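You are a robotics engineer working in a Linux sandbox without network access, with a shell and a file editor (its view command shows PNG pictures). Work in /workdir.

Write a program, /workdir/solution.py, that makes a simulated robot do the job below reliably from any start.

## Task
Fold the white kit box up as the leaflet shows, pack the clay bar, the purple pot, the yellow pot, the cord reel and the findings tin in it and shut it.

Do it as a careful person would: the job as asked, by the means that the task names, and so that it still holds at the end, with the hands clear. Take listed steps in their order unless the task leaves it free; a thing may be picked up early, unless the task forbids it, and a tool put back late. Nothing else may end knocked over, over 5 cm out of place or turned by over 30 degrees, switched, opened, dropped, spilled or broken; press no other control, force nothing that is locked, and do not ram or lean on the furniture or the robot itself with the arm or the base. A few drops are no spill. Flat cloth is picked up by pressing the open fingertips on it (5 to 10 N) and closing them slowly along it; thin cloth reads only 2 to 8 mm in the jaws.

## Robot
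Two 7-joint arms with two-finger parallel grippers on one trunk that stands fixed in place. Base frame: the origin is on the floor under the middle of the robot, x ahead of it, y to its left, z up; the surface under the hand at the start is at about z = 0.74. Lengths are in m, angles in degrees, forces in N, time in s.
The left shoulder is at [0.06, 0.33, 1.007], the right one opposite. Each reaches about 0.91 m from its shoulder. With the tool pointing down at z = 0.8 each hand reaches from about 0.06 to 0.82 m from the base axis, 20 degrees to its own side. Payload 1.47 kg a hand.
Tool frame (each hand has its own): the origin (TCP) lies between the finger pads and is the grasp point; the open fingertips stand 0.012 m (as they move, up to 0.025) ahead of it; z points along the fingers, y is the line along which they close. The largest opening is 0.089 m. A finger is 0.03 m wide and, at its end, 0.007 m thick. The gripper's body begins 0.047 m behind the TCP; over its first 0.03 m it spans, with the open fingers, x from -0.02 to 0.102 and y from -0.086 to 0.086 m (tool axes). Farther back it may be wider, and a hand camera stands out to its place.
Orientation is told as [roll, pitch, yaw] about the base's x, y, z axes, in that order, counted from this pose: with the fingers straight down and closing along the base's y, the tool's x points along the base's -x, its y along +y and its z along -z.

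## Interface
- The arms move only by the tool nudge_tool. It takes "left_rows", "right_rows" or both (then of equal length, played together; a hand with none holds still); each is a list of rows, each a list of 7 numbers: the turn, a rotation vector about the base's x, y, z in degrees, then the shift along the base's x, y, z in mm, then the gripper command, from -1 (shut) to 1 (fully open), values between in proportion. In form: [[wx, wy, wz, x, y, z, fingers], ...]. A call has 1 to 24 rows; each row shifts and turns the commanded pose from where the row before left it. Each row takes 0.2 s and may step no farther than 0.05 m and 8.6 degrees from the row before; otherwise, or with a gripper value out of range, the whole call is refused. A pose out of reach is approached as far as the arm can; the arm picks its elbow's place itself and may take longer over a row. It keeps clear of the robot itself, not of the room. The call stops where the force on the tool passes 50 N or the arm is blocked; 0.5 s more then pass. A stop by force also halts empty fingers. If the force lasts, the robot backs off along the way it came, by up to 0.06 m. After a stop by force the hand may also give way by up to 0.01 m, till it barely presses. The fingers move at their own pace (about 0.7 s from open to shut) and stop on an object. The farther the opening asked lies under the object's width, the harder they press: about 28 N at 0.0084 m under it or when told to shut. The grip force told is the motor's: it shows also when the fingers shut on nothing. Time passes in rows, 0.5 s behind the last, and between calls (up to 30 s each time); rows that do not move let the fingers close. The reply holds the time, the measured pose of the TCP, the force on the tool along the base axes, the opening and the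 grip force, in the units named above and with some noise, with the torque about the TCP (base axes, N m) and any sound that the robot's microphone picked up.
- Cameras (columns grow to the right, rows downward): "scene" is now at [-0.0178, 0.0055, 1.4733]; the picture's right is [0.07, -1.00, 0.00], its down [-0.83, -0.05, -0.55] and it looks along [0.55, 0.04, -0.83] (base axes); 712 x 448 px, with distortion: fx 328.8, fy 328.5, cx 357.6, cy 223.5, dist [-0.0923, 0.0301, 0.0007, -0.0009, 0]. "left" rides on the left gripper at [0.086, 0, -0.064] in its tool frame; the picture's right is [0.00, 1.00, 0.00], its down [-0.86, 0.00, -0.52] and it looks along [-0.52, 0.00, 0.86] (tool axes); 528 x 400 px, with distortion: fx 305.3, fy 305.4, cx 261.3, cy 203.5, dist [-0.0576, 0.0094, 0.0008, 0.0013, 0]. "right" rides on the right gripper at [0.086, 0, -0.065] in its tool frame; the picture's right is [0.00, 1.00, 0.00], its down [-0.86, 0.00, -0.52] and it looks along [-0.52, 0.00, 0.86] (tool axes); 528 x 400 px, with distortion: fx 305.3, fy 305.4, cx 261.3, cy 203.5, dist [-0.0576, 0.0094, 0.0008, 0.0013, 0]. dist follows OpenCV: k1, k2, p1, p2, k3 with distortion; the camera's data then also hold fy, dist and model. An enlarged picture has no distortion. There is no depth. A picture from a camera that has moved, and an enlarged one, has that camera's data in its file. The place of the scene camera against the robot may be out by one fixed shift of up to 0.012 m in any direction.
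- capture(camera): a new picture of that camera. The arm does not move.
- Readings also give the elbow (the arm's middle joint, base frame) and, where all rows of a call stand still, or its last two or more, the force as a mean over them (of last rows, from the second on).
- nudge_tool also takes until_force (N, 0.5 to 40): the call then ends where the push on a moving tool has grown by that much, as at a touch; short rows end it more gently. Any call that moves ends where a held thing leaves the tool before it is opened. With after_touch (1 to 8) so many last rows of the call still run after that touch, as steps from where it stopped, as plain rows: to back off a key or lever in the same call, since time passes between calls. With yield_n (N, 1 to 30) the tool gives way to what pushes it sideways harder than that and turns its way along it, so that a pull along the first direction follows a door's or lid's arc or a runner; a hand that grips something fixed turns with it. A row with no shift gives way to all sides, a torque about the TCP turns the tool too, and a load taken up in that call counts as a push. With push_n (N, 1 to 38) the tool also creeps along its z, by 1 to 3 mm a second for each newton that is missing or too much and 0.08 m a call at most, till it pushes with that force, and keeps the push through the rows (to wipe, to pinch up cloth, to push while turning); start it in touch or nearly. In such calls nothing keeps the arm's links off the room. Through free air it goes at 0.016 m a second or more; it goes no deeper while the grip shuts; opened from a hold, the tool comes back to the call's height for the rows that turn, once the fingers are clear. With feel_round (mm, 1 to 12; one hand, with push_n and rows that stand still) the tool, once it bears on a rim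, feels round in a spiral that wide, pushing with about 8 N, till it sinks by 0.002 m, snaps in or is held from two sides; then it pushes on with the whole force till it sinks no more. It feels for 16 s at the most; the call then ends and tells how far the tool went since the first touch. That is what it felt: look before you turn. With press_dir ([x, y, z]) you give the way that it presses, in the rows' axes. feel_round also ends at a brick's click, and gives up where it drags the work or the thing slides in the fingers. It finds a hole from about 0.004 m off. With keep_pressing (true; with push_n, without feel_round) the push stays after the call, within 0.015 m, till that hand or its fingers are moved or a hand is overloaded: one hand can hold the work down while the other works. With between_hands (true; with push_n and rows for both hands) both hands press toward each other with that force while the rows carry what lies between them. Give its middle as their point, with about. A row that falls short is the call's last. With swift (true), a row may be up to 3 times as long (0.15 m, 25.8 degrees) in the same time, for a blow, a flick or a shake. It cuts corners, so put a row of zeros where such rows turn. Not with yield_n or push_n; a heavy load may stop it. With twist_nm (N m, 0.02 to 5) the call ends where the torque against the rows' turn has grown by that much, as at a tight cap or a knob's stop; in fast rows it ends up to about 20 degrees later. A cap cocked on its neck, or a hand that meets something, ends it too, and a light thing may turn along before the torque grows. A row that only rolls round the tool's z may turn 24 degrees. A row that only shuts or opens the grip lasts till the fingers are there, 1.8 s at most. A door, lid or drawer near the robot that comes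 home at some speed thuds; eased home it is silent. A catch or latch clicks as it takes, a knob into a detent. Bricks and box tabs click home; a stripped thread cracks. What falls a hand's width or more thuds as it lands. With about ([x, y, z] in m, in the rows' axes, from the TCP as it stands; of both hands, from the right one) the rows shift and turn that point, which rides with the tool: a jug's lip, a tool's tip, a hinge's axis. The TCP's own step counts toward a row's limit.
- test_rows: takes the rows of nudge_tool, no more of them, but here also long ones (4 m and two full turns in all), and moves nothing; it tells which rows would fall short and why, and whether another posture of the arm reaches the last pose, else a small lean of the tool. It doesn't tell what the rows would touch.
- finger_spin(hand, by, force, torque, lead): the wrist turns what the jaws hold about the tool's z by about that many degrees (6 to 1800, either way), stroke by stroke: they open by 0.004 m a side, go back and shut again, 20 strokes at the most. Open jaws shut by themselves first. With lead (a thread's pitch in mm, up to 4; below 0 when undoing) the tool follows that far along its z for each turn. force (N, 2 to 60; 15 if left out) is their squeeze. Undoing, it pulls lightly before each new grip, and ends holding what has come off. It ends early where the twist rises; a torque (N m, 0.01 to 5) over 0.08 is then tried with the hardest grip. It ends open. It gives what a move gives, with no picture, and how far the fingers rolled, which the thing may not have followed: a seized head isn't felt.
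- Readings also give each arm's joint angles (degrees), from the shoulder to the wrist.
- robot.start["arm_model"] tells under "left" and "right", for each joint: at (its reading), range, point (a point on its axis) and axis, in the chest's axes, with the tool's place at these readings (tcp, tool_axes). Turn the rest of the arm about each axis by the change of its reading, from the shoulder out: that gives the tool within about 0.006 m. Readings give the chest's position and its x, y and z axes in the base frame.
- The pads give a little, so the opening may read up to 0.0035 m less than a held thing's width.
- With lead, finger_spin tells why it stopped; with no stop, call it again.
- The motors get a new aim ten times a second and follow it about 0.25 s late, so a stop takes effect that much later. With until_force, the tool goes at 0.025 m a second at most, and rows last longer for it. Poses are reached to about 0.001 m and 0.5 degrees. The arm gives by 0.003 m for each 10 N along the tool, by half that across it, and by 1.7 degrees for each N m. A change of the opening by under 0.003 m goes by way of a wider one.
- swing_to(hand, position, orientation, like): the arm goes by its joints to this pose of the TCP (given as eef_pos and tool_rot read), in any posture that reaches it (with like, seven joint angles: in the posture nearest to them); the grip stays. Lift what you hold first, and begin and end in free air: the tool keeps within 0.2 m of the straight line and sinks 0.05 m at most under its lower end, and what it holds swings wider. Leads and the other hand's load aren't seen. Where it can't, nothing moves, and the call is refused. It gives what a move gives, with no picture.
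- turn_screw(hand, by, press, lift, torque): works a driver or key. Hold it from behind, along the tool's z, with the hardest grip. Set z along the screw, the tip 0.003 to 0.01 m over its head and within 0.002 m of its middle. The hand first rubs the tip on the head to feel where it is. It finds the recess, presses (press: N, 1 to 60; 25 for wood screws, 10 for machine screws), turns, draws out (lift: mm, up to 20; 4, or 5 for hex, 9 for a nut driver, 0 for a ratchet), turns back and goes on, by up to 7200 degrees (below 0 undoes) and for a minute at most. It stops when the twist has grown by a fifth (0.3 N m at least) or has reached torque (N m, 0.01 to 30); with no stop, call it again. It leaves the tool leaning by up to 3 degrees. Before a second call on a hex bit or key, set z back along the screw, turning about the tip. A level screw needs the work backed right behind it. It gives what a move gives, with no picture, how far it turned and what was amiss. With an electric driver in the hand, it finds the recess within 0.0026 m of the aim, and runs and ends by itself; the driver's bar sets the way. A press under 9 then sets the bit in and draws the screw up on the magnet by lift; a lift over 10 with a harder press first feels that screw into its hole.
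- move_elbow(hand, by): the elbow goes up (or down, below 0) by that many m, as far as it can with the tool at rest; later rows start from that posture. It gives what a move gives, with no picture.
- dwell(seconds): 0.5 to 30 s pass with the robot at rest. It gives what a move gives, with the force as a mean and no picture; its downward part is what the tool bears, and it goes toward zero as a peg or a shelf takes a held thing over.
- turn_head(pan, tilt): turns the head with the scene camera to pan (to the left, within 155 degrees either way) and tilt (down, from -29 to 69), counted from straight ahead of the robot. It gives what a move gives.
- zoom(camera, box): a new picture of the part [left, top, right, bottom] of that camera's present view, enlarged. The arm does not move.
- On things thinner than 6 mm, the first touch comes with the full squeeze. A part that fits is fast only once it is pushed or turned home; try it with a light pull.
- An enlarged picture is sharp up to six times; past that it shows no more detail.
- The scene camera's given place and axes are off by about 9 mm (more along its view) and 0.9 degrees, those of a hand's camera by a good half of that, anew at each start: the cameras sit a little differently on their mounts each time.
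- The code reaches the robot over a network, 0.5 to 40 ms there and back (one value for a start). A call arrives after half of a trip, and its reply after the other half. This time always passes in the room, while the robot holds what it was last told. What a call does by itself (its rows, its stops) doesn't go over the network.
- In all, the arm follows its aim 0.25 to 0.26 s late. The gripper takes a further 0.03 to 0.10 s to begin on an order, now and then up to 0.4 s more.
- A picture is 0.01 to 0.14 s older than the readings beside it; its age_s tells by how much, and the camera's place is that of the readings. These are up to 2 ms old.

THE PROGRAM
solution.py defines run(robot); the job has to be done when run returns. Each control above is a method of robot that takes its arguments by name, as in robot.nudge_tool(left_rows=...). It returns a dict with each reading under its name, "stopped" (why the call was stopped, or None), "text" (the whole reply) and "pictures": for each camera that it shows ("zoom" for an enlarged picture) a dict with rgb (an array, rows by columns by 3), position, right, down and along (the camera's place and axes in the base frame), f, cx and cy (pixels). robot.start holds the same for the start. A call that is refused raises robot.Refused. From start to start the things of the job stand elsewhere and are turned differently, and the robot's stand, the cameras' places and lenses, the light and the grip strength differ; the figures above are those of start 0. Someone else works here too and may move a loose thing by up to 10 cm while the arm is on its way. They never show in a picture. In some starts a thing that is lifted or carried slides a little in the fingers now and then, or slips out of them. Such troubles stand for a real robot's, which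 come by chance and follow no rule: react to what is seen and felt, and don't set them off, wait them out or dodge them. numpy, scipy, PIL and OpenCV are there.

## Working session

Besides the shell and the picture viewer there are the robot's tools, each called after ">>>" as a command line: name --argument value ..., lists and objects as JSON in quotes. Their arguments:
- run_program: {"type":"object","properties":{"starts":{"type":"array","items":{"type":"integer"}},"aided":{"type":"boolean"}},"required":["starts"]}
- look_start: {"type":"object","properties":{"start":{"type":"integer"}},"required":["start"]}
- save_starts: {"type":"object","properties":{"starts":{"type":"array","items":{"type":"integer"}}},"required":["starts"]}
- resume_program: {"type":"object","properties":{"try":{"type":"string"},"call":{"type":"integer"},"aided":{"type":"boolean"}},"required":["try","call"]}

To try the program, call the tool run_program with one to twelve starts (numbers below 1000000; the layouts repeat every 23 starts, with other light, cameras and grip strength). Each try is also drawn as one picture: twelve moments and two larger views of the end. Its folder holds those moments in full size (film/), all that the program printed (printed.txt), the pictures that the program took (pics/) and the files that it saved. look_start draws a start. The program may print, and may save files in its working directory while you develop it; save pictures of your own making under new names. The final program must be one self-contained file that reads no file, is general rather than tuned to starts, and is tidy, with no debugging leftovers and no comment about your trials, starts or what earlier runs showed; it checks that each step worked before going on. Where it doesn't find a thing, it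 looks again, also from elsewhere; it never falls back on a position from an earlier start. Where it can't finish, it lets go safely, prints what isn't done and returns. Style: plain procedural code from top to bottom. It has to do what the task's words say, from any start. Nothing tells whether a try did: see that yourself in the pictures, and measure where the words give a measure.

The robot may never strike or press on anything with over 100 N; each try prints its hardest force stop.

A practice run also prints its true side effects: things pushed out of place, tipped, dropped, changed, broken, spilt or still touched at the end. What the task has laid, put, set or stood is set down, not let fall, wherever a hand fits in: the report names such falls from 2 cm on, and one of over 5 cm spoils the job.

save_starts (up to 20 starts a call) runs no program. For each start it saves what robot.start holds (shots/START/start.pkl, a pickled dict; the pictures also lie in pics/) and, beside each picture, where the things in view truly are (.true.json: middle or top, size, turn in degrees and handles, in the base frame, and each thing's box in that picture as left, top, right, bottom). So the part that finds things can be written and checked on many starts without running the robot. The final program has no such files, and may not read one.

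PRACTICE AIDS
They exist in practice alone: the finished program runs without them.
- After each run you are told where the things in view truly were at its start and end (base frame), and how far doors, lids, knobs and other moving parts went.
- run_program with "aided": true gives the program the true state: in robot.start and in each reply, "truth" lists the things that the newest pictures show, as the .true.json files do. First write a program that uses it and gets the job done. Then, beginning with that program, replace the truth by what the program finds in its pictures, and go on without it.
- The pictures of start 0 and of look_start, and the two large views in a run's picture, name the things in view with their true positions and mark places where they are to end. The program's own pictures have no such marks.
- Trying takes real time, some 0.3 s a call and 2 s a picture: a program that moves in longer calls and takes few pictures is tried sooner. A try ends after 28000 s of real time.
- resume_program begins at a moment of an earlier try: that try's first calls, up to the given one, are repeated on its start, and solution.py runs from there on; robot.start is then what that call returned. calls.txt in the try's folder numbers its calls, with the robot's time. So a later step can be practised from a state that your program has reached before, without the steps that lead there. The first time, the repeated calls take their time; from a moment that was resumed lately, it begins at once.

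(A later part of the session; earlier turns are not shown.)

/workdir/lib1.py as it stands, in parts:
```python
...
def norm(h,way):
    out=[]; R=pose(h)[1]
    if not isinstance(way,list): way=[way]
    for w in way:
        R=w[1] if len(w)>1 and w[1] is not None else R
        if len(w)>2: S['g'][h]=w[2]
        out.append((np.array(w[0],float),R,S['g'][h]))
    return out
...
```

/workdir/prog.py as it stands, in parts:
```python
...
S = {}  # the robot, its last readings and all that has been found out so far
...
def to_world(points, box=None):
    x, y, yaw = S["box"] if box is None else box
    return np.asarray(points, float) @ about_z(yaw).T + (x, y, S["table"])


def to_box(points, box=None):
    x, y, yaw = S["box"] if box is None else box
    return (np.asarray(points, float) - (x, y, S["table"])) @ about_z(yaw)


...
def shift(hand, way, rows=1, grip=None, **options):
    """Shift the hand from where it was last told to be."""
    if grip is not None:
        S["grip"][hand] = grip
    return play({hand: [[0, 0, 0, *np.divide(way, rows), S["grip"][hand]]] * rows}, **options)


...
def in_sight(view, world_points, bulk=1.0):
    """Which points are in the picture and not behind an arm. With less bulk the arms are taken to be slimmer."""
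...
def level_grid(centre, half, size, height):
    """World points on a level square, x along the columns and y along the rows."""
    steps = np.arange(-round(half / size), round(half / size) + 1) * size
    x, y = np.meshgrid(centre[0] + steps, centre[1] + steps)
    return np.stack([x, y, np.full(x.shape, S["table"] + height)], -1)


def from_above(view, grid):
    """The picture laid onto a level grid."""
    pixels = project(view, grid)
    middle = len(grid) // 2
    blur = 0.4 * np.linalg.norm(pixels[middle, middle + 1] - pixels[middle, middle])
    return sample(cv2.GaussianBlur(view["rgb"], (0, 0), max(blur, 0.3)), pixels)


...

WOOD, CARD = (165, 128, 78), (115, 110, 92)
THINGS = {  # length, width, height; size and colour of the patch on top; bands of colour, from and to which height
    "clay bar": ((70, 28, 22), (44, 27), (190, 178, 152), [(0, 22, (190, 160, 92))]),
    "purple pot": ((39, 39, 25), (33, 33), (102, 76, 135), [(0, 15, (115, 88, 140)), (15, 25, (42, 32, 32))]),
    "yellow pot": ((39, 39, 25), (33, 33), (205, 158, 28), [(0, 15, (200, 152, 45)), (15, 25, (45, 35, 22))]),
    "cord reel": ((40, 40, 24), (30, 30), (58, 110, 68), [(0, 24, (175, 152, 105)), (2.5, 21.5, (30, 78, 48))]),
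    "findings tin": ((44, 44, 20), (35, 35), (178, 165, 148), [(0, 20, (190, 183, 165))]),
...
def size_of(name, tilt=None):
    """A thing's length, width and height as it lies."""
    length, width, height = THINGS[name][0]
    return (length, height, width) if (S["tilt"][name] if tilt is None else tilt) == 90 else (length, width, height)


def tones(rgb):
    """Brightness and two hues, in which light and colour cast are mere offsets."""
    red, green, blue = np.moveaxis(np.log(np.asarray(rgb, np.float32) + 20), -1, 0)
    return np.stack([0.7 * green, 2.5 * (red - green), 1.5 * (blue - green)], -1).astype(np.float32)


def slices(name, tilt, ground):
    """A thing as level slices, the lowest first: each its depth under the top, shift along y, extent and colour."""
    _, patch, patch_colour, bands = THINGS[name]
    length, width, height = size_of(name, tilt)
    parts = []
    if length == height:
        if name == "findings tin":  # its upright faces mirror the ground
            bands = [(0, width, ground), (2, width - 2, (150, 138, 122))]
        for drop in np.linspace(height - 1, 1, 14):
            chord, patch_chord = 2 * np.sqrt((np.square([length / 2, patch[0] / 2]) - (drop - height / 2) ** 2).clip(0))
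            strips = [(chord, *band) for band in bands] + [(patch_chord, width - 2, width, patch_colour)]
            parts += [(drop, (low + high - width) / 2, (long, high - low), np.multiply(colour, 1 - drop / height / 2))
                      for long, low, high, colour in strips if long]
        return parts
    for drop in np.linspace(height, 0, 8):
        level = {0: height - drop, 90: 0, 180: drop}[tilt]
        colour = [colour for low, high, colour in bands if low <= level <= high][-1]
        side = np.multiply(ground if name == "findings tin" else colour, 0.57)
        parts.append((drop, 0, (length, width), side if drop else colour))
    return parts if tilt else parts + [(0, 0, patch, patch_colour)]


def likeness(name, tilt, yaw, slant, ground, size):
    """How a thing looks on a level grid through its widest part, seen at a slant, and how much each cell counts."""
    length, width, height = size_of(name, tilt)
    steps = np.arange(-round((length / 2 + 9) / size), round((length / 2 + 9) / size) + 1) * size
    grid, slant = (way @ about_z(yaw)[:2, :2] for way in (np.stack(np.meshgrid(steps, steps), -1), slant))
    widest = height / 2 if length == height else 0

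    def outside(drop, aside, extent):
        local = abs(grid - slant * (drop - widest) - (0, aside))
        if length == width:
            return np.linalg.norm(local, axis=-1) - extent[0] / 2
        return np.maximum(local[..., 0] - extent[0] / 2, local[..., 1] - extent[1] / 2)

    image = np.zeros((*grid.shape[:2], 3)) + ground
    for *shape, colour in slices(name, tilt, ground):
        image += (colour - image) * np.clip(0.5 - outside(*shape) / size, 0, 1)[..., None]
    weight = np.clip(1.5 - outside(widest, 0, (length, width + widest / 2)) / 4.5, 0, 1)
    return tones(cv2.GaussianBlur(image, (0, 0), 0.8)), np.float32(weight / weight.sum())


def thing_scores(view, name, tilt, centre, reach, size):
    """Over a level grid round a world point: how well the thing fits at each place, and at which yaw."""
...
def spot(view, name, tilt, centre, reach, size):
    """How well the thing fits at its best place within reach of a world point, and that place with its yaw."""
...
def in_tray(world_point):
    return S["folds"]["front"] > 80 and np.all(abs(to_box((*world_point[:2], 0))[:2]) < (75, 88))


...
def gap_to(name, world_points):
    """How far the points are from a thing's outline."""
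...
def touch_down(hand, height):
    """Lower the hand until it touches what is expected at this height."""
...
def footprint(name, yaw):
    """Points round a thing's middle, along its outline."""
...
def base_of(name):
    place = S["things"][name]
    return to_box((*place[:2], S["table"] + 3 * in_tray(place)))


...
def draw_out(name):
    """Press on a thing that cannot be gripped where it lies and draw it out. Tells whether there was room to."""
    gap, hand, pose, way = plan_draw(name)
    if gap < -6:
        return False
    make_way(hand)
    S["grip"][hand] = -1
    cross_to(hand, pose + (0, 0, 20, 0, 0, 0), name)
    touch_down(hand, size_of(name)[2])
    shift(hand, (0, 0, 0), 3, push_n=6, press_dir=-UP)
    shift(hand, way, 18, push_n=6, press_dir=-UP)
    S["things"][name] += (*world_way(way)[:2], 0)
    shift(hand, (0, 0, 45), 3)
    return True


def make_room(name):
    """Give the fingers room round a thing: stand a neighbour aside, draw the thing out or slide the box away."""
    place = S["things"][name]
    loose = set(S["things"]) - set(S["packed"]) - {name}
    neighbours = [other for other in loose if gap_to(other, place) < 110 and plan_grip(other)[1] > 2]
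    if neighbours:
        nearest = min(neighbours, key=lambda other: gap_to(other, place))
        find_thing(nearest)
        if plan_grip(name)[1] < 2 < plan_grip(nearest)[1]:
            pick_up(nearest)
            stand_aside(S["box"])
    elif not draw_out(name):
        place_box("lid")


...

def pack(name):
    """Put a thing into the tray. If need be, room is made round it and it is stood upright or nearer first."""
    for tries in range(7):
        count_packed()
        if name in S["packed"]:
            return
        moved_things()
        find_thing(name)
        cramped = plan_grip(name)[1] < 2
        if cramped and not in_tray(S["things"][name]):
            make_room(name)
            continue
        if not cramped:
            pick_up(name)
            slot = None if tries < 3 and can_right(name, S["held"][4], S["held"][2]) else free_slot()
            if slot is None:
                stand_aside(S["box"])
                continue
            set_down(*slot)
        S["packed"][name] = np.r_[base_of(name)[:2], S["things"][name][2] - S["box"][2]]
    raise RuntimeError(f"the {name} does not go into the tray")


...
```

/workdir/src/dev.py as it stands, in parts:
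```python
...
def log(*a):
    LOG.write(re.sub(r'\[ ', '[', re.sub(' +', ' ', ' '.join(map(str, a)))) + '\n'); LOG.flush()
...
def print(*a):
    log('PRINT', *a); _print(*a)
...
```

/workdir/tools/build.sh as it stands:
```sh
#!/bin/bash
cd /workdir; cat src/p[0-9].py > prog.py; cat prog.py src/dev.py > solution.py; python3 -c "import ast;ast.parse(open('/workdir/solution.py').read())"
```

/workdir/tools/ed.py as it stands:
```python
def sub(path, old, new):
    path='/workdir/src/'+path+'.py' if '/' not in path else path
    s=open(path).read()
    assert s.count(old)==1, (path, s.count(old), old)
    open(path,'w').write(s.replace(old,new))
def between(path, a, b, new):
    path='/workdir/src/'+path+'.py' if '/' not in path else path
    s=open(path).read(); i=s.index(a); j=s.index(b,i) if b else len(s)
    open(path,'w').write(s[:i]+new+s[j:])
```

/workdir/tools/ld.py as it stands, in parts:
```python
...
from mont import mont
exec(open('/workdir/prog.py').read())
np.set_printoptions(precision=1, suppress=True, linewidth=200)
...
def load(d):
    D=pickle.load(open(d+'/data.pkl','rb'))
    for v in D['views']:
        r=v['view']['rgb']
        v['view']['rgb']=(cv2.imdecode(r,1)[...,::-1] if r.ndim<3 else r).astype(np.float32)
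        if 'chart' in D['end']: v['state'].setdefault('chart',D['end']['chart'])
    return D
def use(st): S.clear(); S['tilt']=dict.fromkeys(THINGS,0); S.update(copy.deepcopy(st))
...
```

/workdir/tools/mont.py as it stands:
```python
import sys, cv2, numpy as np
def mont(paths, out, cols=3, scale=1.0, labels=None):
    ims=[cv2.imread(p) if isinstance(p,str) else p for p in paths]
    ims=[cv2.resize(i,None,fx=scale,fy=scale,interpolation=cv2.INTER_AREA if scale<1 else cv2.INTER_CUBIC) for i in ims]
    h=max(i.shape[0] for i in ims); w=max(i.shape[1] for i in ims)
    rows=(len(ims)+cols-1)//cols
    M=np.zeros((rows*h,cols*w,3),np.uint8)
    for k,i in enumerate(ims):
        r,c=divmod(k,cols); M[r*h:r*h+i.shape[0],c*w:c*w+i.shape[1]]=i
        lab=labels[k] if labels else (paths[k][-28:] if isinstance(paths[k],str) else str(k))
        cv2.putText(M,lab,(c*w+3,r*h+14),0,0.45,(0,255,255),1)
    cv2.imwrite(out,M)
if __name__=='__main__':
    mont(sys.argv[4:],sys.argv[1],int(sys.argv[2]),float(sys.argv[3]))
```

View /workdir/ends_103.png

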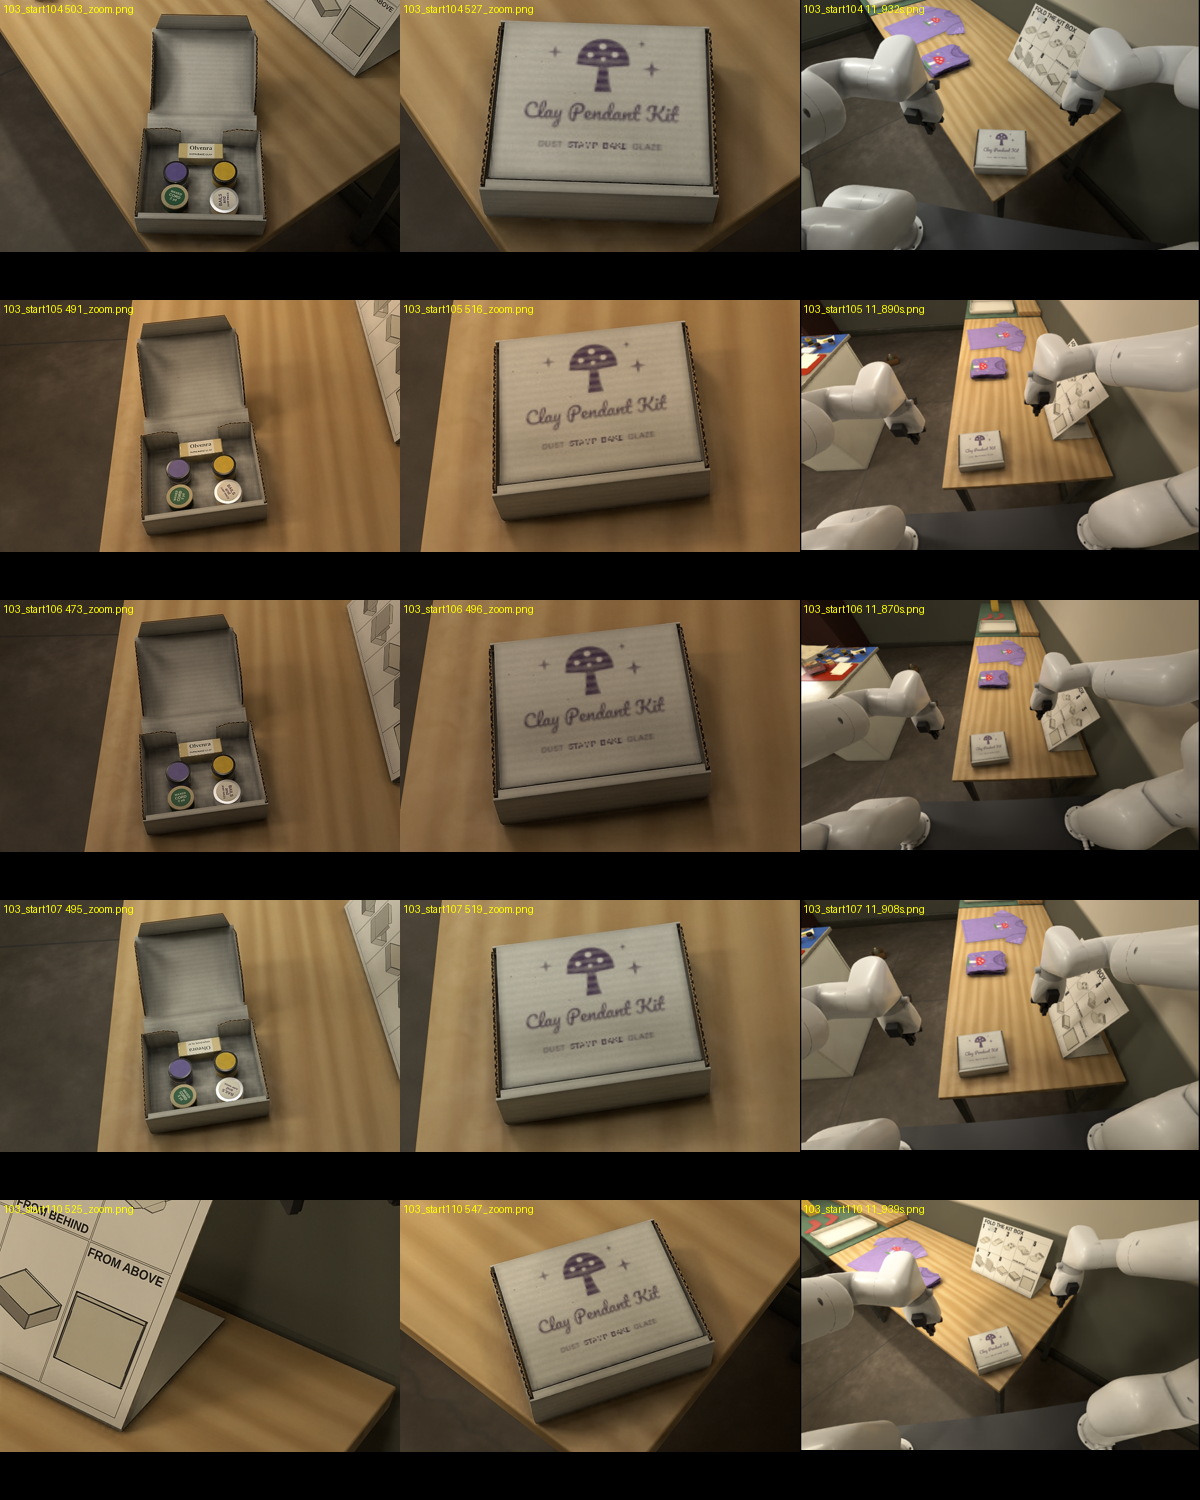

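```bash
cd /workdir; ls runs/103_start110/pics/*.png | tail -12 | xargs -n1 basename | tr '\n' ' '; python3 - <<'E'
import glob
from PIL import Image
p=sorted(glob.glob('/workdir/runs/103_start110/pics/*.png'))[-6:-3]
s=Image.new('RGB',(1200,252))
for i,f in enumerate(p):
    im=Image.open(f).convert('RGB'); im.thumbnail((400,300)); s.paste(im,(400*i,0))
s.save('/workdir/tmp.png')
E
```

```text
501_zoom.png 504_right.png 517_zoom.png 518_zoom.png 519_zoom.png 520_scene.png 521_zoom.png 522_zoom.png 523_zoom.png 524_scene.png 525_zoom.png 547_zoom.png 
```

View /workdir/tmp.png

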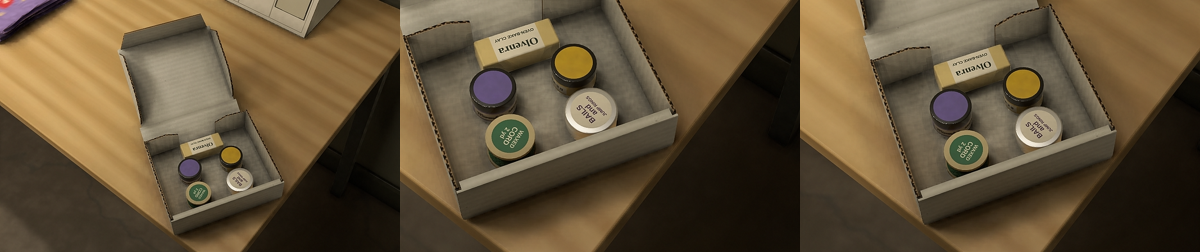

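```bash
cd /workdir; cat > tools/t_tin.py <<'E'
exec(open('/workdir/tools/ld.py').read())
n='findings tin'; out=[]
for d in sorted(glob.glob('/workdir/runs/10[01]_*')+glob.glob('/workdir/runs/093_*')+glob.glob('/workdir/runs/08[567]_*')):
    try: D=pickle.load(open(d+'/data.pkl','rb'))
    except Exception: continue
    pos=neg=0
    for v in D['views'][::-1]:
        st=v['state']
        if st['folds']['back']<20 or st['folds']['lid']>20 or v['view']['camera']!='scene' or any(v['view']['lens']): continue
        use(st); T=v['truth']
        r=cv2.imdecode(v['view']['rgb'],1)[...,::-1]; view={**v['view'],'rgb':r}
        if not in_sight(view,to_world([(-70,-80,25),(70,80,25),(-70,80,25),(70,-80,25)]),.5).all(): continue
        c=np.array(T[n]['centre'])*1000 if n in T else None
        isin=c is not None and in_tray(c)
        if isin and pos<1: pos+=1; out.append((d,view,st,c))
        if not isin and neg<3 and (len(st['packed']) in (4,2,0)[neg:]): neg+=1; out.append((d,view,st,None))
pickle.dump(out,open('/tmp/tin.pkl','wb')); print(sum(o[3] is not None for o in out),len(out))
ims=[];prof=[]
for d,view,st,c in out:
    if c is None: continue
    use(st); view={**view,'rgb':view['rgb'].astype(np.float32)}
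    s,p=spot(view,n,0,c,14,2); im=from_above(view,level_grid(p,36,0.8,23)); ims.append(im); print(f'{s:.2f}',end=' ')
    t=tones(im); rr=np.hypot(*(np.indices(im.shape[:2])-len(im)//2))*.8
    prof.append([np.median(im[(rr>=a)&(rr<a+3)],0) for a in range(0,33,3)])
print(); print(np.mean(prof,0).round())
ims+=[np.mean(ims,0)]; ims+=[0*ims[0]]*(-len(ims)%10)
cv2.imwrite('/workdir/tmp.png',np.vstack([np.hstack(ims[i:i+10]) for i in range(0,len(ims),10)])[...,::-1])
E
python3 tools/t_tin.py
```

```text
27 108
0.63 0.60 0.65 0.61 0.52 0.58 0.59 0.61 0.59 0.65 0.56 0.61 0.59 0.55 0.61 0.64 0.62 0.63 0.62 0.56 0.62 0.60 0.60 0.57 0.63 0.58 0.57 
[[148. 134. 118.]
 [159. 145. 126.]
 [167. 155. 131.]
 [170. 158. 132.]
 [176. 165. 138.]
 [179. 168. 143.]
 [164. 155. 134.]
 [123. 115.  97.]
 [ 95.  89.  76.]
 [ 90.  84.  72.]
 [ 92.  86.  73.]][ WARN:0@6.260] global loadsave.cpp:1063 imwrite_ Unsupported depth image for selected encoder is fallbacked to CV_8U.
```

View /workdir/tmp.png

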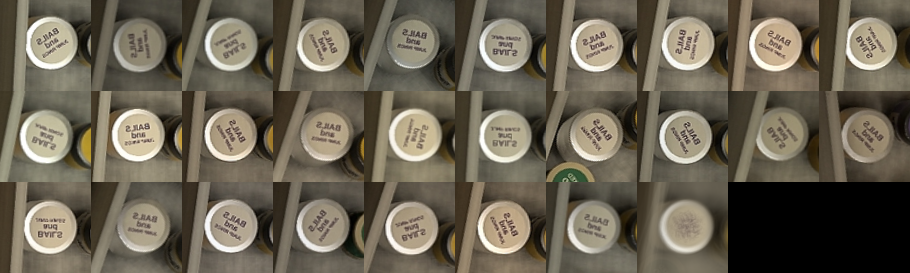

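```bash
cd /workdir; cat > tools/t_tin2.py <<'E'
exec(open('/workdir/tools/ld.py').read())
n='findings tin'; out=pickle.load(open('/tmp/tin.pkl','rb'))
def test(label):
    P=[];N=[];E=[]
    for d,view,st,c in out:
        use(st); view={**view,'rgb':view['rgb'].astype(np.float32)}
        grid,sc,_=thing_scores(view,n,0,S['box'],75,2)
        m=np.all(abs(to_box(grid)[...,:2])<(54,68),-1)&np.all([gap_to(o,grid)>14 for o in S['things'] if o!=n],0)
        sc=sc*m; b=np.unravel_index(np.argmax(sc),sc.shape)
        if c is None: N.append(sc[b])
        else: P.append(sc[b]); E.append(np.linalg.norm(grid[b][:2]-c[:2]))
    print(label,'pos',(np.sort(P)[[0,1,2,len(P)//2]]*100).round(),'neg',(np.sort(N)[::-1][[0,1,2,len(N)//2]]*100).round(),'err',max(E).round())
test('as is')
CARD=(95,89,76); test('darker')
CARD=(80,75,64); test('darker2')
src=open('/workdir/prog.py').read(); f=src[src.index('def slices'):src.index('def likeness')]
for card in ((115,110,92),(95,89,76)):
  CARD=card
  for k in (0.8,1.0):
    exec(f.replace('0.57',str(k))); test(f'{card} side{k}')
E
python3 tools/t_tin2.py
```

```text
as is pos [52. 55. 56. 61.] neg [63. 63. 62. 57.] err 8.0
darker pos [59. 59. 62. 64.] neg [64. 62. 61. 54.] err 7.0
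darker2 pos [61. 62. 64. 66.] neg [62. 60. 58. 51.] err 7.0
(115, 110, 92) side0.8 pos [60. 60. 63. 67.] neg [58. 57. 56. 49.] err 7.0
(115, 110, 92) side1.0 pos [65. 66. 67. 71.] neg [51. 51. 50. 43.] err 5.0
(95, 89, 76) side0.8 pos [65. 65. 67. 70.] neg [61. 59. 57. 49.] err 7.0
(95, 89, 76) side1.0 pos [69. 70. 71. 74.] neg [57. 56. 55. 46.] err 5.0
```

```bash
cd /workdir; python3 - <<'E'
s=open('tools/t_tin2.py').read()
s=s[:s.index("test('as is')")]+'''
def plain(label):
    P=[];N=[];E=[]
    for d,view,st,c in out:
        use(st); view={**view,'rgb':view['rgb'].astype(np.float32)}
        sc,p=spot(view,n,0,S['box'],75,2)
        if c is None: N.append(sc)
        else: P.append(sc); E.append(np.linalg.norm(p[:2]-c[:2]))
    print(label,'UNMASKED pos',(np.sort(P)[[0,1,2,len(P)//2]]*100).round(),'neg',(np.sort(N)[::-1][[0,1,2,len(N)//2]]*100).round(),'err',np.sort(E)[-3:].round())
plain('as is')
src=open('/workdir/prog.py').read(); f=src[src.index('def slices'):src.index('def likeness')]
for card in ((105,99,84),(95,89,76)):
  CARD=card
  for k in (1.0,1.2,1.4):
    exec(f.replace('ground if name == "findings tin" else colour, 0.57',f'ground if name == "findings tin" else colour, {k} if name == "findings tin" else 0.57')); test(f'{card} side{k}'); plain('   ')
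'''
open('tools/t_tin3.py','w').write(s)
E
python3 tools/t_tin3.py
```

```text
as is UNMASKED pos [52. 55. 56. 61.] neg [63. 63. 62. 57.] err [6. 7. 8.]
(105, 99, 84) side1.0 pos [68. 69. 70. 74.] neg [55. 54. 54. 46.] err 5.0
    UNMASKED pos [68. 69. 70. 74.] neg [55. 54. 54. 45.] err [3. 4. 5.]
(105, 99, 84) side1.2 pos [71. 72. 72. 77.] neg [58. 58. 56. 48.] err 5.0
    UNMASKED pos [71. 72. 72. 77.] neg [58. 58. 56. 48.] err [3. 4. 5.]
(105, 99, 84) side1.4 pos [70. 71. 72. 77.] neg [66. 66. 66. 56.] err 4.0
    UNMASKED pos [70. 71. 72. 77.] neg [66. 66. 66. 56.] err [3. 3. 4.]
(95, 89, 76) side1.0 pos [69. 70. 71. 74.] neg [57. 56. 55. 46.] err 5.0
    UNMASKED pos [69. 70. 71. 74.] neg [57. 56. 55. 46.] err [3. 4. 5.]
(95, 89, 76) side1.2 pos [72. 73. 73. 77.] neg [58. 57. 57. 48.] err 5.0
    UNMASKED pos [72. 73. 73. 77.] neg [58. 57. 57. 48.] err [3. 4. 5.]
(95, 89, 76) side1.4 pos [72. 73. 73. 78.] neg [65. 65. 63. 53.] err 5.0
    UNMASKED pos [72. 73. 73. 78.] neg [65. 65. 63. 53.] err [3. 3. 5.]
```

```bash
cd /workdir; python3 - <<'E'
exec(open('tools/ed.py').read())
sub('p3','''WOOD, CARD = (165, 128, 78), (115, 110, 92)
''','''WOOD, CARD = (165, 128, 78), (105, 99, 84)
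TIN_SIDE = {WOOD: (94, 73, 44), CARD: (123, 116, 98)}  # it mirrors what is round it
''')
sub('p3','side = np.multiply(ground if name == "findings tin" else colour, 0.57)','side = TIN_SIDE[ground] if name == "findings tin" else np.multiply(colour, 0.57)')
sub('p7','touch_down(hand, size_of(name)[2])','touch_down(hand, base_of(name)[2] + size_of(name)[2])')
sub('p7','''def pack(name):''','''def against_wall(name):
    """Whether a thing in the tray lies where a wing or the flap is to come down."""
    outline = base_of(name) + footprint(name, S["things"][name][2] - S["box"][2])
    return abs(outline[:, 1]).max() > 77 or outline[:, 0].min() < -61


def pack(name):''')
sub('p7','''            make_room(name)
            continue
''','''            make_room(name)
            continue
        if cramped and tries < 3 and against_wall(name) and draw_out(name):
            continue
''')
E
cat > tools/slip_dev.py <<'E'

_move = move; DROPPED = set()
def move(hand, *path, **k):
    if S.get('held') and S['held'][0] not in DROPPED and len(path) > 8 and S['folds']['back'] > 20:
        n = S['held'][0]; DROPPED.add(n); rng = np.random.default_rng()
        pts = np.array(path); fine = np.concatenate([np.linspace(a, b, 10, endpoint=False) for a, b in zip(pts, pts[1:])])
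        near = np.flatnonzero(np.all(abs(fine[:, :2]) < (105, 118), 1))
        i = rng.choice(near) if len(near) and rng.random() < 0.7 else rng.integers(len(fine))
        _move(hand, *pts[:i // 10 + 1], fine[i], **k)
        shift(hand, (0, 0, 0), 2, grip=(S['held'][3] + 5) / 44.5 - 1); shift(hand, (0, 0, 0), 2, grip=(S['held'][3] - 14) / 44.5 - 1)
        log('DROP', n, fine[i].round())
        raise RuntimeError('dropped')
    return _move(hand, *path, **k)
E
tools/build.sh; cat tools/slip_dev.py >> solution.py; awk 'length>120' prog.py
cat > /tmp/t4.py <<'E'
exec(open('/workdir/tools/ld.py').read())
out=pickle.load(open('/tmp/tin.pkl','rb'))
for n in THINGS:
    P=[];N=[]
    for d,view,st,c in out[::2] if n=='clay bar' else out:
        use(st); view={**view,'rgb':view['rgb'].astype(np.float32)}
        (P if n in st['packed'] else N).append(spot(view,n,0,S['box'],75,2)[0])
    print(n,(np.sort(P)[[0,1,len(P)//2]]*100).round(),(np.sort(N)[::-1][:3]*100).round())
E
python3 /tmp/t4.py
```

```text
clay bar [78. 80. 84.] []
purple pot [78. 79. 82.] [27. 27. 26.]
yellow pot [89. 89. 91.] [91. 35. 33.]
cord reel [70. 70. 78.] [15. 14. 14.]
findings tin [71. 71. 76.] [56. 56. 55.]
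```

>>> run_program --starts '[92,94,96,183]' --aided true

```text
start 92: the program ran to its end; ended at 1000 s after 552 calls; force stops 0; side effects: kit mica yellow was dropped, not set down; yellow pot was let fall 6 cm into its place; picture: runs/104_start92/film.png
truly, at the start (base frame, m): white kit box middle [0.538, 0.068, 0.741], turned -96.0 degrees; clay bar middle [0.565, -0.179, 0.751], turned 156.0 degrees; white kit box inside top [0.539, 0.068, 0.743], turned -96.0 degrees; purple pot middle [0.65, -0.196, 0.752], turned 101.0 degrees; yellow pot middle [0.857, -0.227, 0.752], turned -34.0 degrees; cord reel middle [0.394, -0.128, 0.752], turned -37.0 degrees; findings tin middle [0.308, -0.121, 0.75], turned 87.0 degrees; leaflet middle [0.58, -0.363, 0.873], turned 180.0 degrees; white kit box front wall middle [0.437, 0.079, 0.741], turned to -0.0 degrees (shut 90.0, open 0.0); white kit box wall top middle [0.409, 0.082, 0.741], turned to -0.0 degrees (shut 90.0, open 0.0); white kit box inner wall middle [0.382, 0.085, 0.741], turned to 0.0 degrees (shut 90.0, open 0.0); white kit box left front ear middle [0.448, 0.192, 0.741], turned to -0.0 degrees (shut 90.0, open 0.0); white kit box left side middle [0.55, 0.181, 0.741], turned to 0.0 degrees (shut 90.0, open 0.0); white kit box right front ear middle [0.424, -0.034, 0.741], turned to -0.0 degrees (shut 90.0, open 0.0); white kit box right side middle [0.525, -0.045, 0.741], turned to 0.0 degrees (shut 90.0, open 0.0); white kit box back wall middle [0.638, 0.057, 0.741], turned to -0.0 degrees (shut 90.0, open 0.0)
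truly, at the end (base frame, m): white kit box middle [0.415, 0.017, 0.741], turned -83.0 degrees; cord reel middle [0.375, 0.05, 0.755], turned -96.0 degrees; findings tin middle [0.381, -0.024, 0.753], turned 55.0 degrees; leaflet middle [0.58, -0.363, 0.873], turned 180.0 degrees; white kit box left side middle [0.405, 0.105, 0.766], turned to 89.7 degrees (shut 90.0, open 0.0); white kit box left lid wing middle [0.41, 0.1, 0.768], turned to 93.8 degrees (shut 90.0, open 0.0); white kit box right side middle [0.425, -0.072, 0.766], turned to 89.7 degrees (shut 90.0, open 0.0); white kit box right lid wing middle [0.429, -0.066, 0.768], turned to 90.8 degrees (shut 90.0, open 0.0); white kit box left back ear middle [0.481, 0.086, 0.766], turned to 89.5 degrees (shut 90.0, open 0.0); white kit box left front ear middle [0.335, 0.068, 0.766], turned to 89.6 degrees (shut 90.0, open 0.0); white kit box right back ear middle [0.495, -0.036, 0.766], turned to 89.5 degrees (shut 90.0, open 0.0); white kit box lid middle [0.422, 0.017, 0.787], turned to 95.0 degrees (shut 90.0, open 0.0); white kit box right front ear middle [0.349, -0.051, 0.766], turned to 89.6 degrees (shut 90.0, open 0.0); white kit box wall top middle [0.342, 0.008, 0.791], turned to 87.7 degrees (shut 90.0, open 0.0); white kit box back wall middle [0.492, 0.026, 0.766], turned to 87.6 degrees (shut 90.0, open 0.0); white kit box inner wall middle [0.346, 0.009, 0.767], turned to 91.5 degrees (shut 90.0, open 0.0)
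truly, parts that move: white kit box front wall turns from 90 (shut) to 0 (open) degrees: -0 at the start, -0.1 to 90.7 on the way, 89.4 at the end; white kit box wall top turns from 90 (shut) to 0 (open) degrees: -0 at the start, -0 to 89.7 on the way, 87.7 at the end; white kit box inner wall turns from 90 (shut) to 0 (open) degrees: 0 at the start, 0 to 110.4 on the way, 91.5 at the end; white kit box left front ear turns from 90 (shut) to 0 (open) degrees: -0 at the start, -0 to 159.6 on the way, 89.6 at the end; white kit box left side turns from 90 (shut) to 0 (open) degrees: 0 at the start, 0 to 127.5 on the way, 89.7 at the end; white kit box right front ear turns from 90 (shut) to 0 (open) degrees: -0 at the start, -0 to 161.1 on the way, 89.6 at the end; white kit box right side turns from 90 (shut) to 0 (open) degrees: 0 at the start, 0 to 128.5 on the way, 89.7 at the end; white kit box back wall turns from 90 (shut) to 0 (open) degrees: -0 at the start, -0.1 to 90.5 on the way, 87.6 at the end
Trouble in pack: dropped
Trouble in pack: dropped
Trouble in pack: dropped
Trouble in pack: dropped
Trouble in pack: dropped
The box is folded, packed and shut.

start 94: the program ran to its end; ended at 1085 s after 582 calls; force stops 1, the hardest at 50 N; side effects: kit mica yellow was dropped, not set down; kit tin was dropped, not set down; yellow pot was let fall 7 cm into its place; findings tin was let fall 6 cm into its place; picture: runs/104_start94/film.png
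truly, at the start (base frame, m): white kit box middle [0.459, 0.03, 0.741], turned -57.0 degrees; clay bar middle [0.633, -0.171, 0.751], turned -10.0 degrees; white kit box inside top [0.461, 0.031, 0.743], turned -57.0 degrees; purple pot middle [0.819, -0.191, 0.752], turned 174.0 degrees; yellow pot middle [0.68, -0.056, 0.752], turned 133.0 degrees; cord reel middle [0.533, -0.176, 0.752], turned -156.0 degrees; findings tin middle [0.334, -0.176, 0.75], turned -101.0 degrees; leaflet middle [0.607, -0.358, 0.873], turned -178.0 degrees; white kit box left side middle [0.398, 0.126, 0.741], turned to 0.0 degrees (shut 90.0, open 0.0); white kit box left back ear middle [0.483, 0.18, 0.741], turned to 0.0 degrees (shut 90.0, open 0.0); white kit box right front ear middle [0.434, -0.121, 0.741], turned to -0.0 degrees (shut 90.0, open 0.0); white kit box back wall middle [0.544, 0.085, 0.741], turned to -0.0 degrees (shut 90.0, open 0.0); white kit box right side middle [0.52, -0.066, 0.741], turned to -0.0 degrees (shut 90.0, open 0.0); white kit box left front ear middle [0.312, 0.07, 0.741], turned to -0.0 degrees (shut 90.0, open 0.0); white kit box left lid wing middle [0.572, 0.225, 0.741], turned to 0.0 degrees (shut 90.0, open 0.0); white kit box front wall middle [0.374, -0.025, 0.741], turned to -0.0 degrees (shut 90.0, open 0.0)
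truly, at the end (base frame, m): white kit box middle [0.382, 0.03, 0.741], turned -74.0 degrees; clay bar middle [0.433, 0.045, 0.754], turned -74.0 degrees; white kit box inside top [0.384, 0.031, 0.743], turned -74.0 degrees; cord reel middle [0.339, 0.056, 0.755], turned 166.0 degrees; findings tin middle [0.364, 0.016, 0.753], turned -20.0 degrees; white kit box left side middle [0.358, 0.116, 0.766], turned to 89.7 degrees (shut 90.0, open 0.0); white kit box left lid wing middle [0.364, 0.111, 0.768], turned to 94.9 degrees (shut 90.0, open 0.0); leaflet middle [0.607, -0.358, 0.873], turned -178.0 degrees; white kit box left back ear middle [0.436, 0.11, 0.766], turned to 89.5 degrees (shut 90.0, open 0.0); white kit box right side middle [0.407, -0.056, 0.766], turned to 89.7 degrees (shut 90.0, open 0.0); white kit box right lid wing middle [0.41, -0.049, 0.768], turned to 91.4 degrees (shut 90.0, open 0.0); white kit box left front ear middle [0.295, 0.068, 0.766], turned to 89.6 degrees (shut 90.0, open 0.0); white kit box lid middle [0.389, 0.032, 0.787], turned to 95.0 degrees (shut 90.0, open 0.0); white kit box right back ear middle [0.47, -0.009, 0.766], turned to 89.5 degrees (shut 90.0, open 0.0); white kit box back wall middle [0.457, 0.051, 0.766], turned to 87.6 degrees (shut 90.0, open 0.0); white kit box wall top middle [0.312, 0.01, 0.791], turned to 87.1 degrees (shut 90.0, open 0.0)
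truly, parts that move: white kit box left side turns from 90 (shut) to 0 (open) degrees: 0 at the start, 0 to 126.7 on the way, 89.7 at the end; white kit box left back ear turns from 90 (shut) to 0 (open) degrees: 0 at the start, 0 to 162 on the way, 89.5 at the end; white kit box right front ear turns from 90 (shut) to 0 (open) degrees: -0 at the start, -0 to 159.9 on the way, 89.6 at the end; white kit box back wall turns from 90 (shut) to 0 (open) degrees: -0 at the start, -0.1 to 90.5 on the way, 87.6 at the end; white kit box right side turns from 90 (shut) to 0 (open) degrees: -0 at the start, -0 to 123.9 on the way, 89.7 at the end; white kit box left front ear turns from 90 (shut) to 0 (open) degrees: -0 at the start, -0 to 161.6 on the way, 89.6 at the end; white kit box left lid wing turns from 90 (shut) to 0 (open) degrees: 0 at the start, 0 to 164.3 on the way, 94.9 at the end; white kit box front wall turns from 90 (shut) to 0 (open) degrees: -0 at the start, -0.1 to 90.6 on the way, 89.4 at the end
Trouble in fold_side: stopped in row 4 (right hand): the force on the tool passed its limit at 50 N (the readings are from after the stop); the commanded pose is now the measured one
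Trouble in pack: dropped
Trouble in pack: dropped
Trouble in pack: dropped
Trouble in pack: dropped
Trouble in pack: dropped
The box is folded, packed and shut.

start 96: the program ran to its end; ended at 1193 s after 645 calls; force stops 0; side effects: kit mica yellow was dropped, not set down; kit cord was dropped, not set down; yellow pot was let fall 6 cm into its place; cord reel was let fall 6 cm into its place; picture: runs/104_start96/film.png
truly, at the start (base frame, m): white kit box middle [0.555, 0.126, 0.741], turned -45.0 degrees; clay bar middle [0.833, 0.087, 0.751], turned -25.0 degrees; white kit box inside top [0.557, 0.127, 0.743], turned -45.0 degrees; purple pot middle [0.915, 0.189, 0.752], turned -100.0 degrees; yellow pot middle [0.677, -0.09, 0.752], turned 167.0 degrees; cord reel middle [0.598, -0.106, 0.752], turned -123.0 degrees; findings tin middle [0.625, -0.238, 0.75], turned 172.0 degrees; white kit box left side middle [0.475, 0.207, 0.741], turned to 0.0 degrees (shut 90.0, open 0.0); white kit box left front ear middle [0.403, 0.135, 0.741], turned to -0.0 degrees (shut 90.0, open 0.0); white kit box left back ear middle [0.547, 0.277, 0.741], turned to 0.0 degrees (shut 90.0, open 0.0); white kit box inner wall middle [0.444, 0.016, 0.741], turned to 0.0 degrees (shut 90.0, open 0.0); white kit box front wall middle [0.483, 0.055, 0.741], turned to -0.0 degrees (shut 90.0, open 0.0); white kit box right front ear middle [0.562, -0.027, 0.741], turned to -0.0 degrees (shut 90.0, open 0.0); white kit box wall top middle [0.463, 0.035, 0.741], turned to -0.0 degrees (shut 90.0, open 0.0); white kit box back wall middle [0.627, 0.197, 0.741], turned to -0.0 degrees (shut 90.0, open 0.0); white kit box left lid wing middle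 [0.626, 0.34, 0.741], turned to 0.0 degrees (shut 90.0, open 0.0)
truly, at the end (base frame, m): white kit box middle [0.418, 0.064, 0.741], turned -84.0 degrees; clay bar middle [0.47, 0.073, 0.754], turned -84.0 degrees; white kit box inside top [0.419, 0.064, 0.743], turned -84.0 degrees; purple pot middle [0.427, 0.103, 0.755], turned -77.0 degrees; yellow pot middle [0.436, 0.03, 0.755], turned 84.0 degrees; cord reel middle [0.381, 0.097, 0.755], turned -133.0 degrees; white kit box right side middle [0.427, -0.025, 0.766], turned to 89.7 degrees (shut 90.0, open 0.0); white kit box right lid wing middle [0.431, -0.02, 0.768], turned to 91.2 degrees (shut 90.0, open 0.0); white kit box left side middle [0.409, 0.152, 0.766], turned to 89.7 degrees (shut 90.0, open 0.0); white kit box left lid wing middle [0.414, 0.147, 0.768], turned to 92.9 degrees (shut 90.0, open 0.0); white kit box right back ear middle [0.497, 0.01, 0.766], turned to 89.5 degrees (shut 90.0, open 0.0); white kit box left front ear middle [0.338, 0.116, 0.766], turned to 89.6 degrees (shut 90.0, open 0.0); white kit box right front ear middle [0.351, -0.003, 0.766], turned to 89.6 degrees (shut 90.0, open 0.0); white kit box left back ear middle [0.484, 0.132, 0.766], turned to 89.5 degrees (shut 90.0, open 0.0); white kit box lid middle [0.425, 0.064, 0.787], turned to 95.0 degrees (shut 90.0, open 0.0); white kit box wall top middle [0.344, 0.056, 0.791], turned to 86.9 degrees (shut 90.0, open 0.0)
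truly, parts that move: white kit box left side turns from 90 (shut) to 0 (open) degrees: 0 at the start, 0 to 123.9 on the way, 89.7 at the end; white kit box left front ear turns from 90 (shut) to 0 (open) degrees: -0 at the start, -0 to 162.2 on the way, 89.6 at the end; white kit box left back ear turns from 90 (shut) to 0 (open) degrees: 0 at the start, 0 to 163.3 on the way, 89.5 at the end; white kit box inner wall turns from 90 (shut) to 0 (open) degrees: 0 at the start, 0 to 110.6 on the way, 92.2 at the end; white kit box front wall turns from 90 (shut) to 0 (open) degrees: -0 at the start, -0.1 to 90.6 on the way, 89.4 at the end; white kit box right front ear turns from 90 (shut) to 0 (open) degrees: -0 at the start, -0 to 161.5 on the way, 89.6 at the end; white kit box wall top turns from 90 (shut) to 0 (open) degrees: -0 at the start, -0 to 89.2 on the way, 86.9 at the end; white kit box back wall turns from 90 (shut) to 0 (open) degrees: -0 at the start, -0.2 to 90.5 on the way, 87.6 at the end
Trouble in crease_wing: the fingers found nothing under them
Trouble in pack: dropped
Trouble in pack: dropped
Trouble in pack: the purple pot was missed
Trouble in pack: dropped
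Trouble in pack: dropped
Trouble in pack: dropped
The box is folded, packed and shut.

start 183: the program ran to its end; ended at 1119 s after 566 calls; force stops 0; side effects: kit mica yellow was dropped, not set down; kit cord was dropped, not set down; yellow pot was let fall 6 cm into its place; cord reel was let fall 6 cm into its place; picture: runs/104_start183/film.png
truly, at the start (base frame, m): white kit box middle [0.534, -0.288, 0.741], turned -80.0 degrees; clay bar middle [0.487, -0.502, 0.751], turned 112.0 degrees; white kit box inside top [0.535, -0.288, 0.743], turned -80.0 degrees; purple pot middle [0.569, -0.508, 0.752], turned -101.0 degrees; yellow pot middle [0.737, -0.496, 0.752], turned -105.0 degrees; cord reel middle [0.408, -0.516, 0.752], turned -180.0 degrees; findings tin middle [0.308, -0.424, 0.75], turned 94.0 degrees; leaflet middle [0.542, -0.665, 0.873], turned -179.0 degrees; white kit box right front ear middle [0.452, -0.417, 0.741], turned to -0.0 degrees (shut 90.0, open 0.0); white kit box left front ear middle [0.413, -0.193, 0.741], turned to -0.0 degrees (shut 90.0, open 0.0); white kit box left side middle [0.514, -0.176, 0.741], turned to 0.0 degrees (shut 90.0, open 0.0); white kit box inner wall middle [0.379, -0.314, 0.741], turned to 0.0 degrees (shut 90.0, open 0.0); white kit box wall top middle [0.406, -0.31, 0.741], turned to -0.0 degrees (shut 90.0, open 0.0); white kit box right side middle [0.553, -0.4, 0.741], turned to 0.0 degrees (shut 90.0, open 0.0); white kit box front wall middle [0.434, -0.305, 0.741], turned to -0.0 degrees (shut 90.0, open 0.0); white kit box left back ear middle [0.614, -0.159, 0.741], turned to 0.0 degrees (shut 90.0, open 0.0)
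truly, at the end (base frame, m): white kit box middle [0.415, -0.246, 0.741], turned -73.0 degrees; findings tin middle [0.391, -0.291, 0.753], turned -89.0 degrees; leaflet middle [0.542, -0.665, 0.873], turned -179.0 degrees; white kit box left back ear middle [0.467, -0.166, 0.766], turned to 89.5 degrees (shut 90.0, open 0.0); white kit box left lid wing middle [0.395, -0.165, 0.768], turned to 93.7 degrees (shut 90.0, open 0.0); white kit box back wall middle [0.489, -0.224, 0.766], turned to 87.6 degrees (shut 90.0, open 0.0); white kit box left side middle [0.389, -0.161, 0.766], turned to 89.7 degrees (shut 90.0, open 0.0); white kit box lid middle [0.422, -0.244, 0.787], turned to 95.0 degrees (shut 90.0, open 0.0); white kit box left front ear middle [0.327, -0.211, 0.766], turned to 89.6 degrees (shut 90.0, open 0.0); white kit box right side middle [0.441, -0.332, 0.766], turned to 89.7 degrees (shut 90.0, open 0.0); white kit box wall top middle [0.345, -0.268, 0.791], turned to 87.3 degrees (shut 90.0, open 0.0); white kit box right lid wing middle [0.444, -0.326, 0.768], turned to 90.4 degrees (shut 90.0, open 0.0); white kit box lid flap middle [0.353, -0.266, 0.764], turned to 84.7 degrees (shut 90.0, open 0.0); white kit box inner wall middle [0.348, -0.267, 0.767], turned to 91.8 degrees (shut 90.0, open 0.0); white kit box front wall middle [0.341, -0.269, 0.766], turned to 89.4 degrees (shut 90.0, open 0.0)
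truly, parts that move: white kit box right front ear turns from 90 (shut) to 0 (open) degrees: -0 at the start, -0 to 165.2 on the way, 89.6 at the end; white kit box left front ear turns from 90 (shut) to 0 (open) degrees: -0 at the start, -0 to 163.4 on the way, 89.6 at the end; white kit box left side turns from 90 (shut) to 0 (open) degrees: 0 at the start, 0 to 122.9 on the way, 89.7 at the end; white kit box inner wall turns from 90 (shut) to 0 (open) degrees: 0 at the start, 0 to 111 on the way, 91.8 at the end; white kit box wall top turns from 90 (shut) to 0 (open) degrees: -0 at the start, -0 to 89.2 on the way, 87.3 at the end; white kit box right side turns from 90 (shut) to 0 (open) degrees: 0 at the start, 0 to 126 on the way, 89.7 at the end; white kit box front wall turns from 90 (shut) to 0 (open) degrees: -0 at the start, -0.1 to 90.6 on the way, 89.4 at the end; white kit box left back ear turns from 90 (shut) to 0 (open) degrees: 0 at the start, 0 to 163.7 on the way, 89.5 at the end
Trouble in lock_front: the front did not roll over the ears
Trouble in pack: dropped
Trouble in pack: dropped
Trouble in pack: dropped
Trouble in pack: dropped
Trouble in pack: stopped in row 10 (left hand): the held thing left the tool; the commanded pose is now the measured one
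The box is folded, packed and shut.
```

```bash
cd /workdir; ls; wc -l prog.py prog_102.py solution.py; diff prog_102.py prog.py
```

```text
__pycache__
ends_091.png
ends_102.png
ends_103.png
lib0.py
lib1.py
lib2.py
lset.pkl
main.py
pics
probe.py
prog.py
prog_092.py
prog_102.py
runs
shots
solution.py
src
src_bak_065
src_bak_084
src_bak_092
src_bak_102
start0
states.pkl
steps1.py
steps2.py
tmp.png
tools
view
  1839 prog.py
  1830 prog_102.py
  1977 solution.py
  5646 total
662c662,663
< WOOD, CARD = (165, 128, 78), (115, 110, 92)
---
> WOOD, CARD = (165, 128, 78), (105, 99, 84)
> TIN_SIDE = {WOOD: (94, 73, 44), CARD: (123, 116, 98)}  # it mirrors what is round it
703c704
<         side = np.multiply(ground if name == "findings tin" else colour, 0.57)
---
>         side = TIN_SIDE[ground] if name == "findings tin" else np.multiply(colour, 0.57)
1599c1600
<     touch_down(hand, size_of(name)[2])
---
>     touch_down(hand, base_of(name)[2] + size_of(name)[2])
1655a1657,1662
> def against_wall(name):
>     """Whether a thing in the tray lies where a wing or the flap is to come down."""
>     outline = base_of(name) + footprint(name, S["things"][name][2] - S["box"][2])
>     return abs(outline[:, 1]).max() > 77 or outline[:, 0].min() < -61
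> 
> 
1666a1674,1675
>             continue
>         if cramped and tries < 3 and against_wall(name) and draw_out(name):
```

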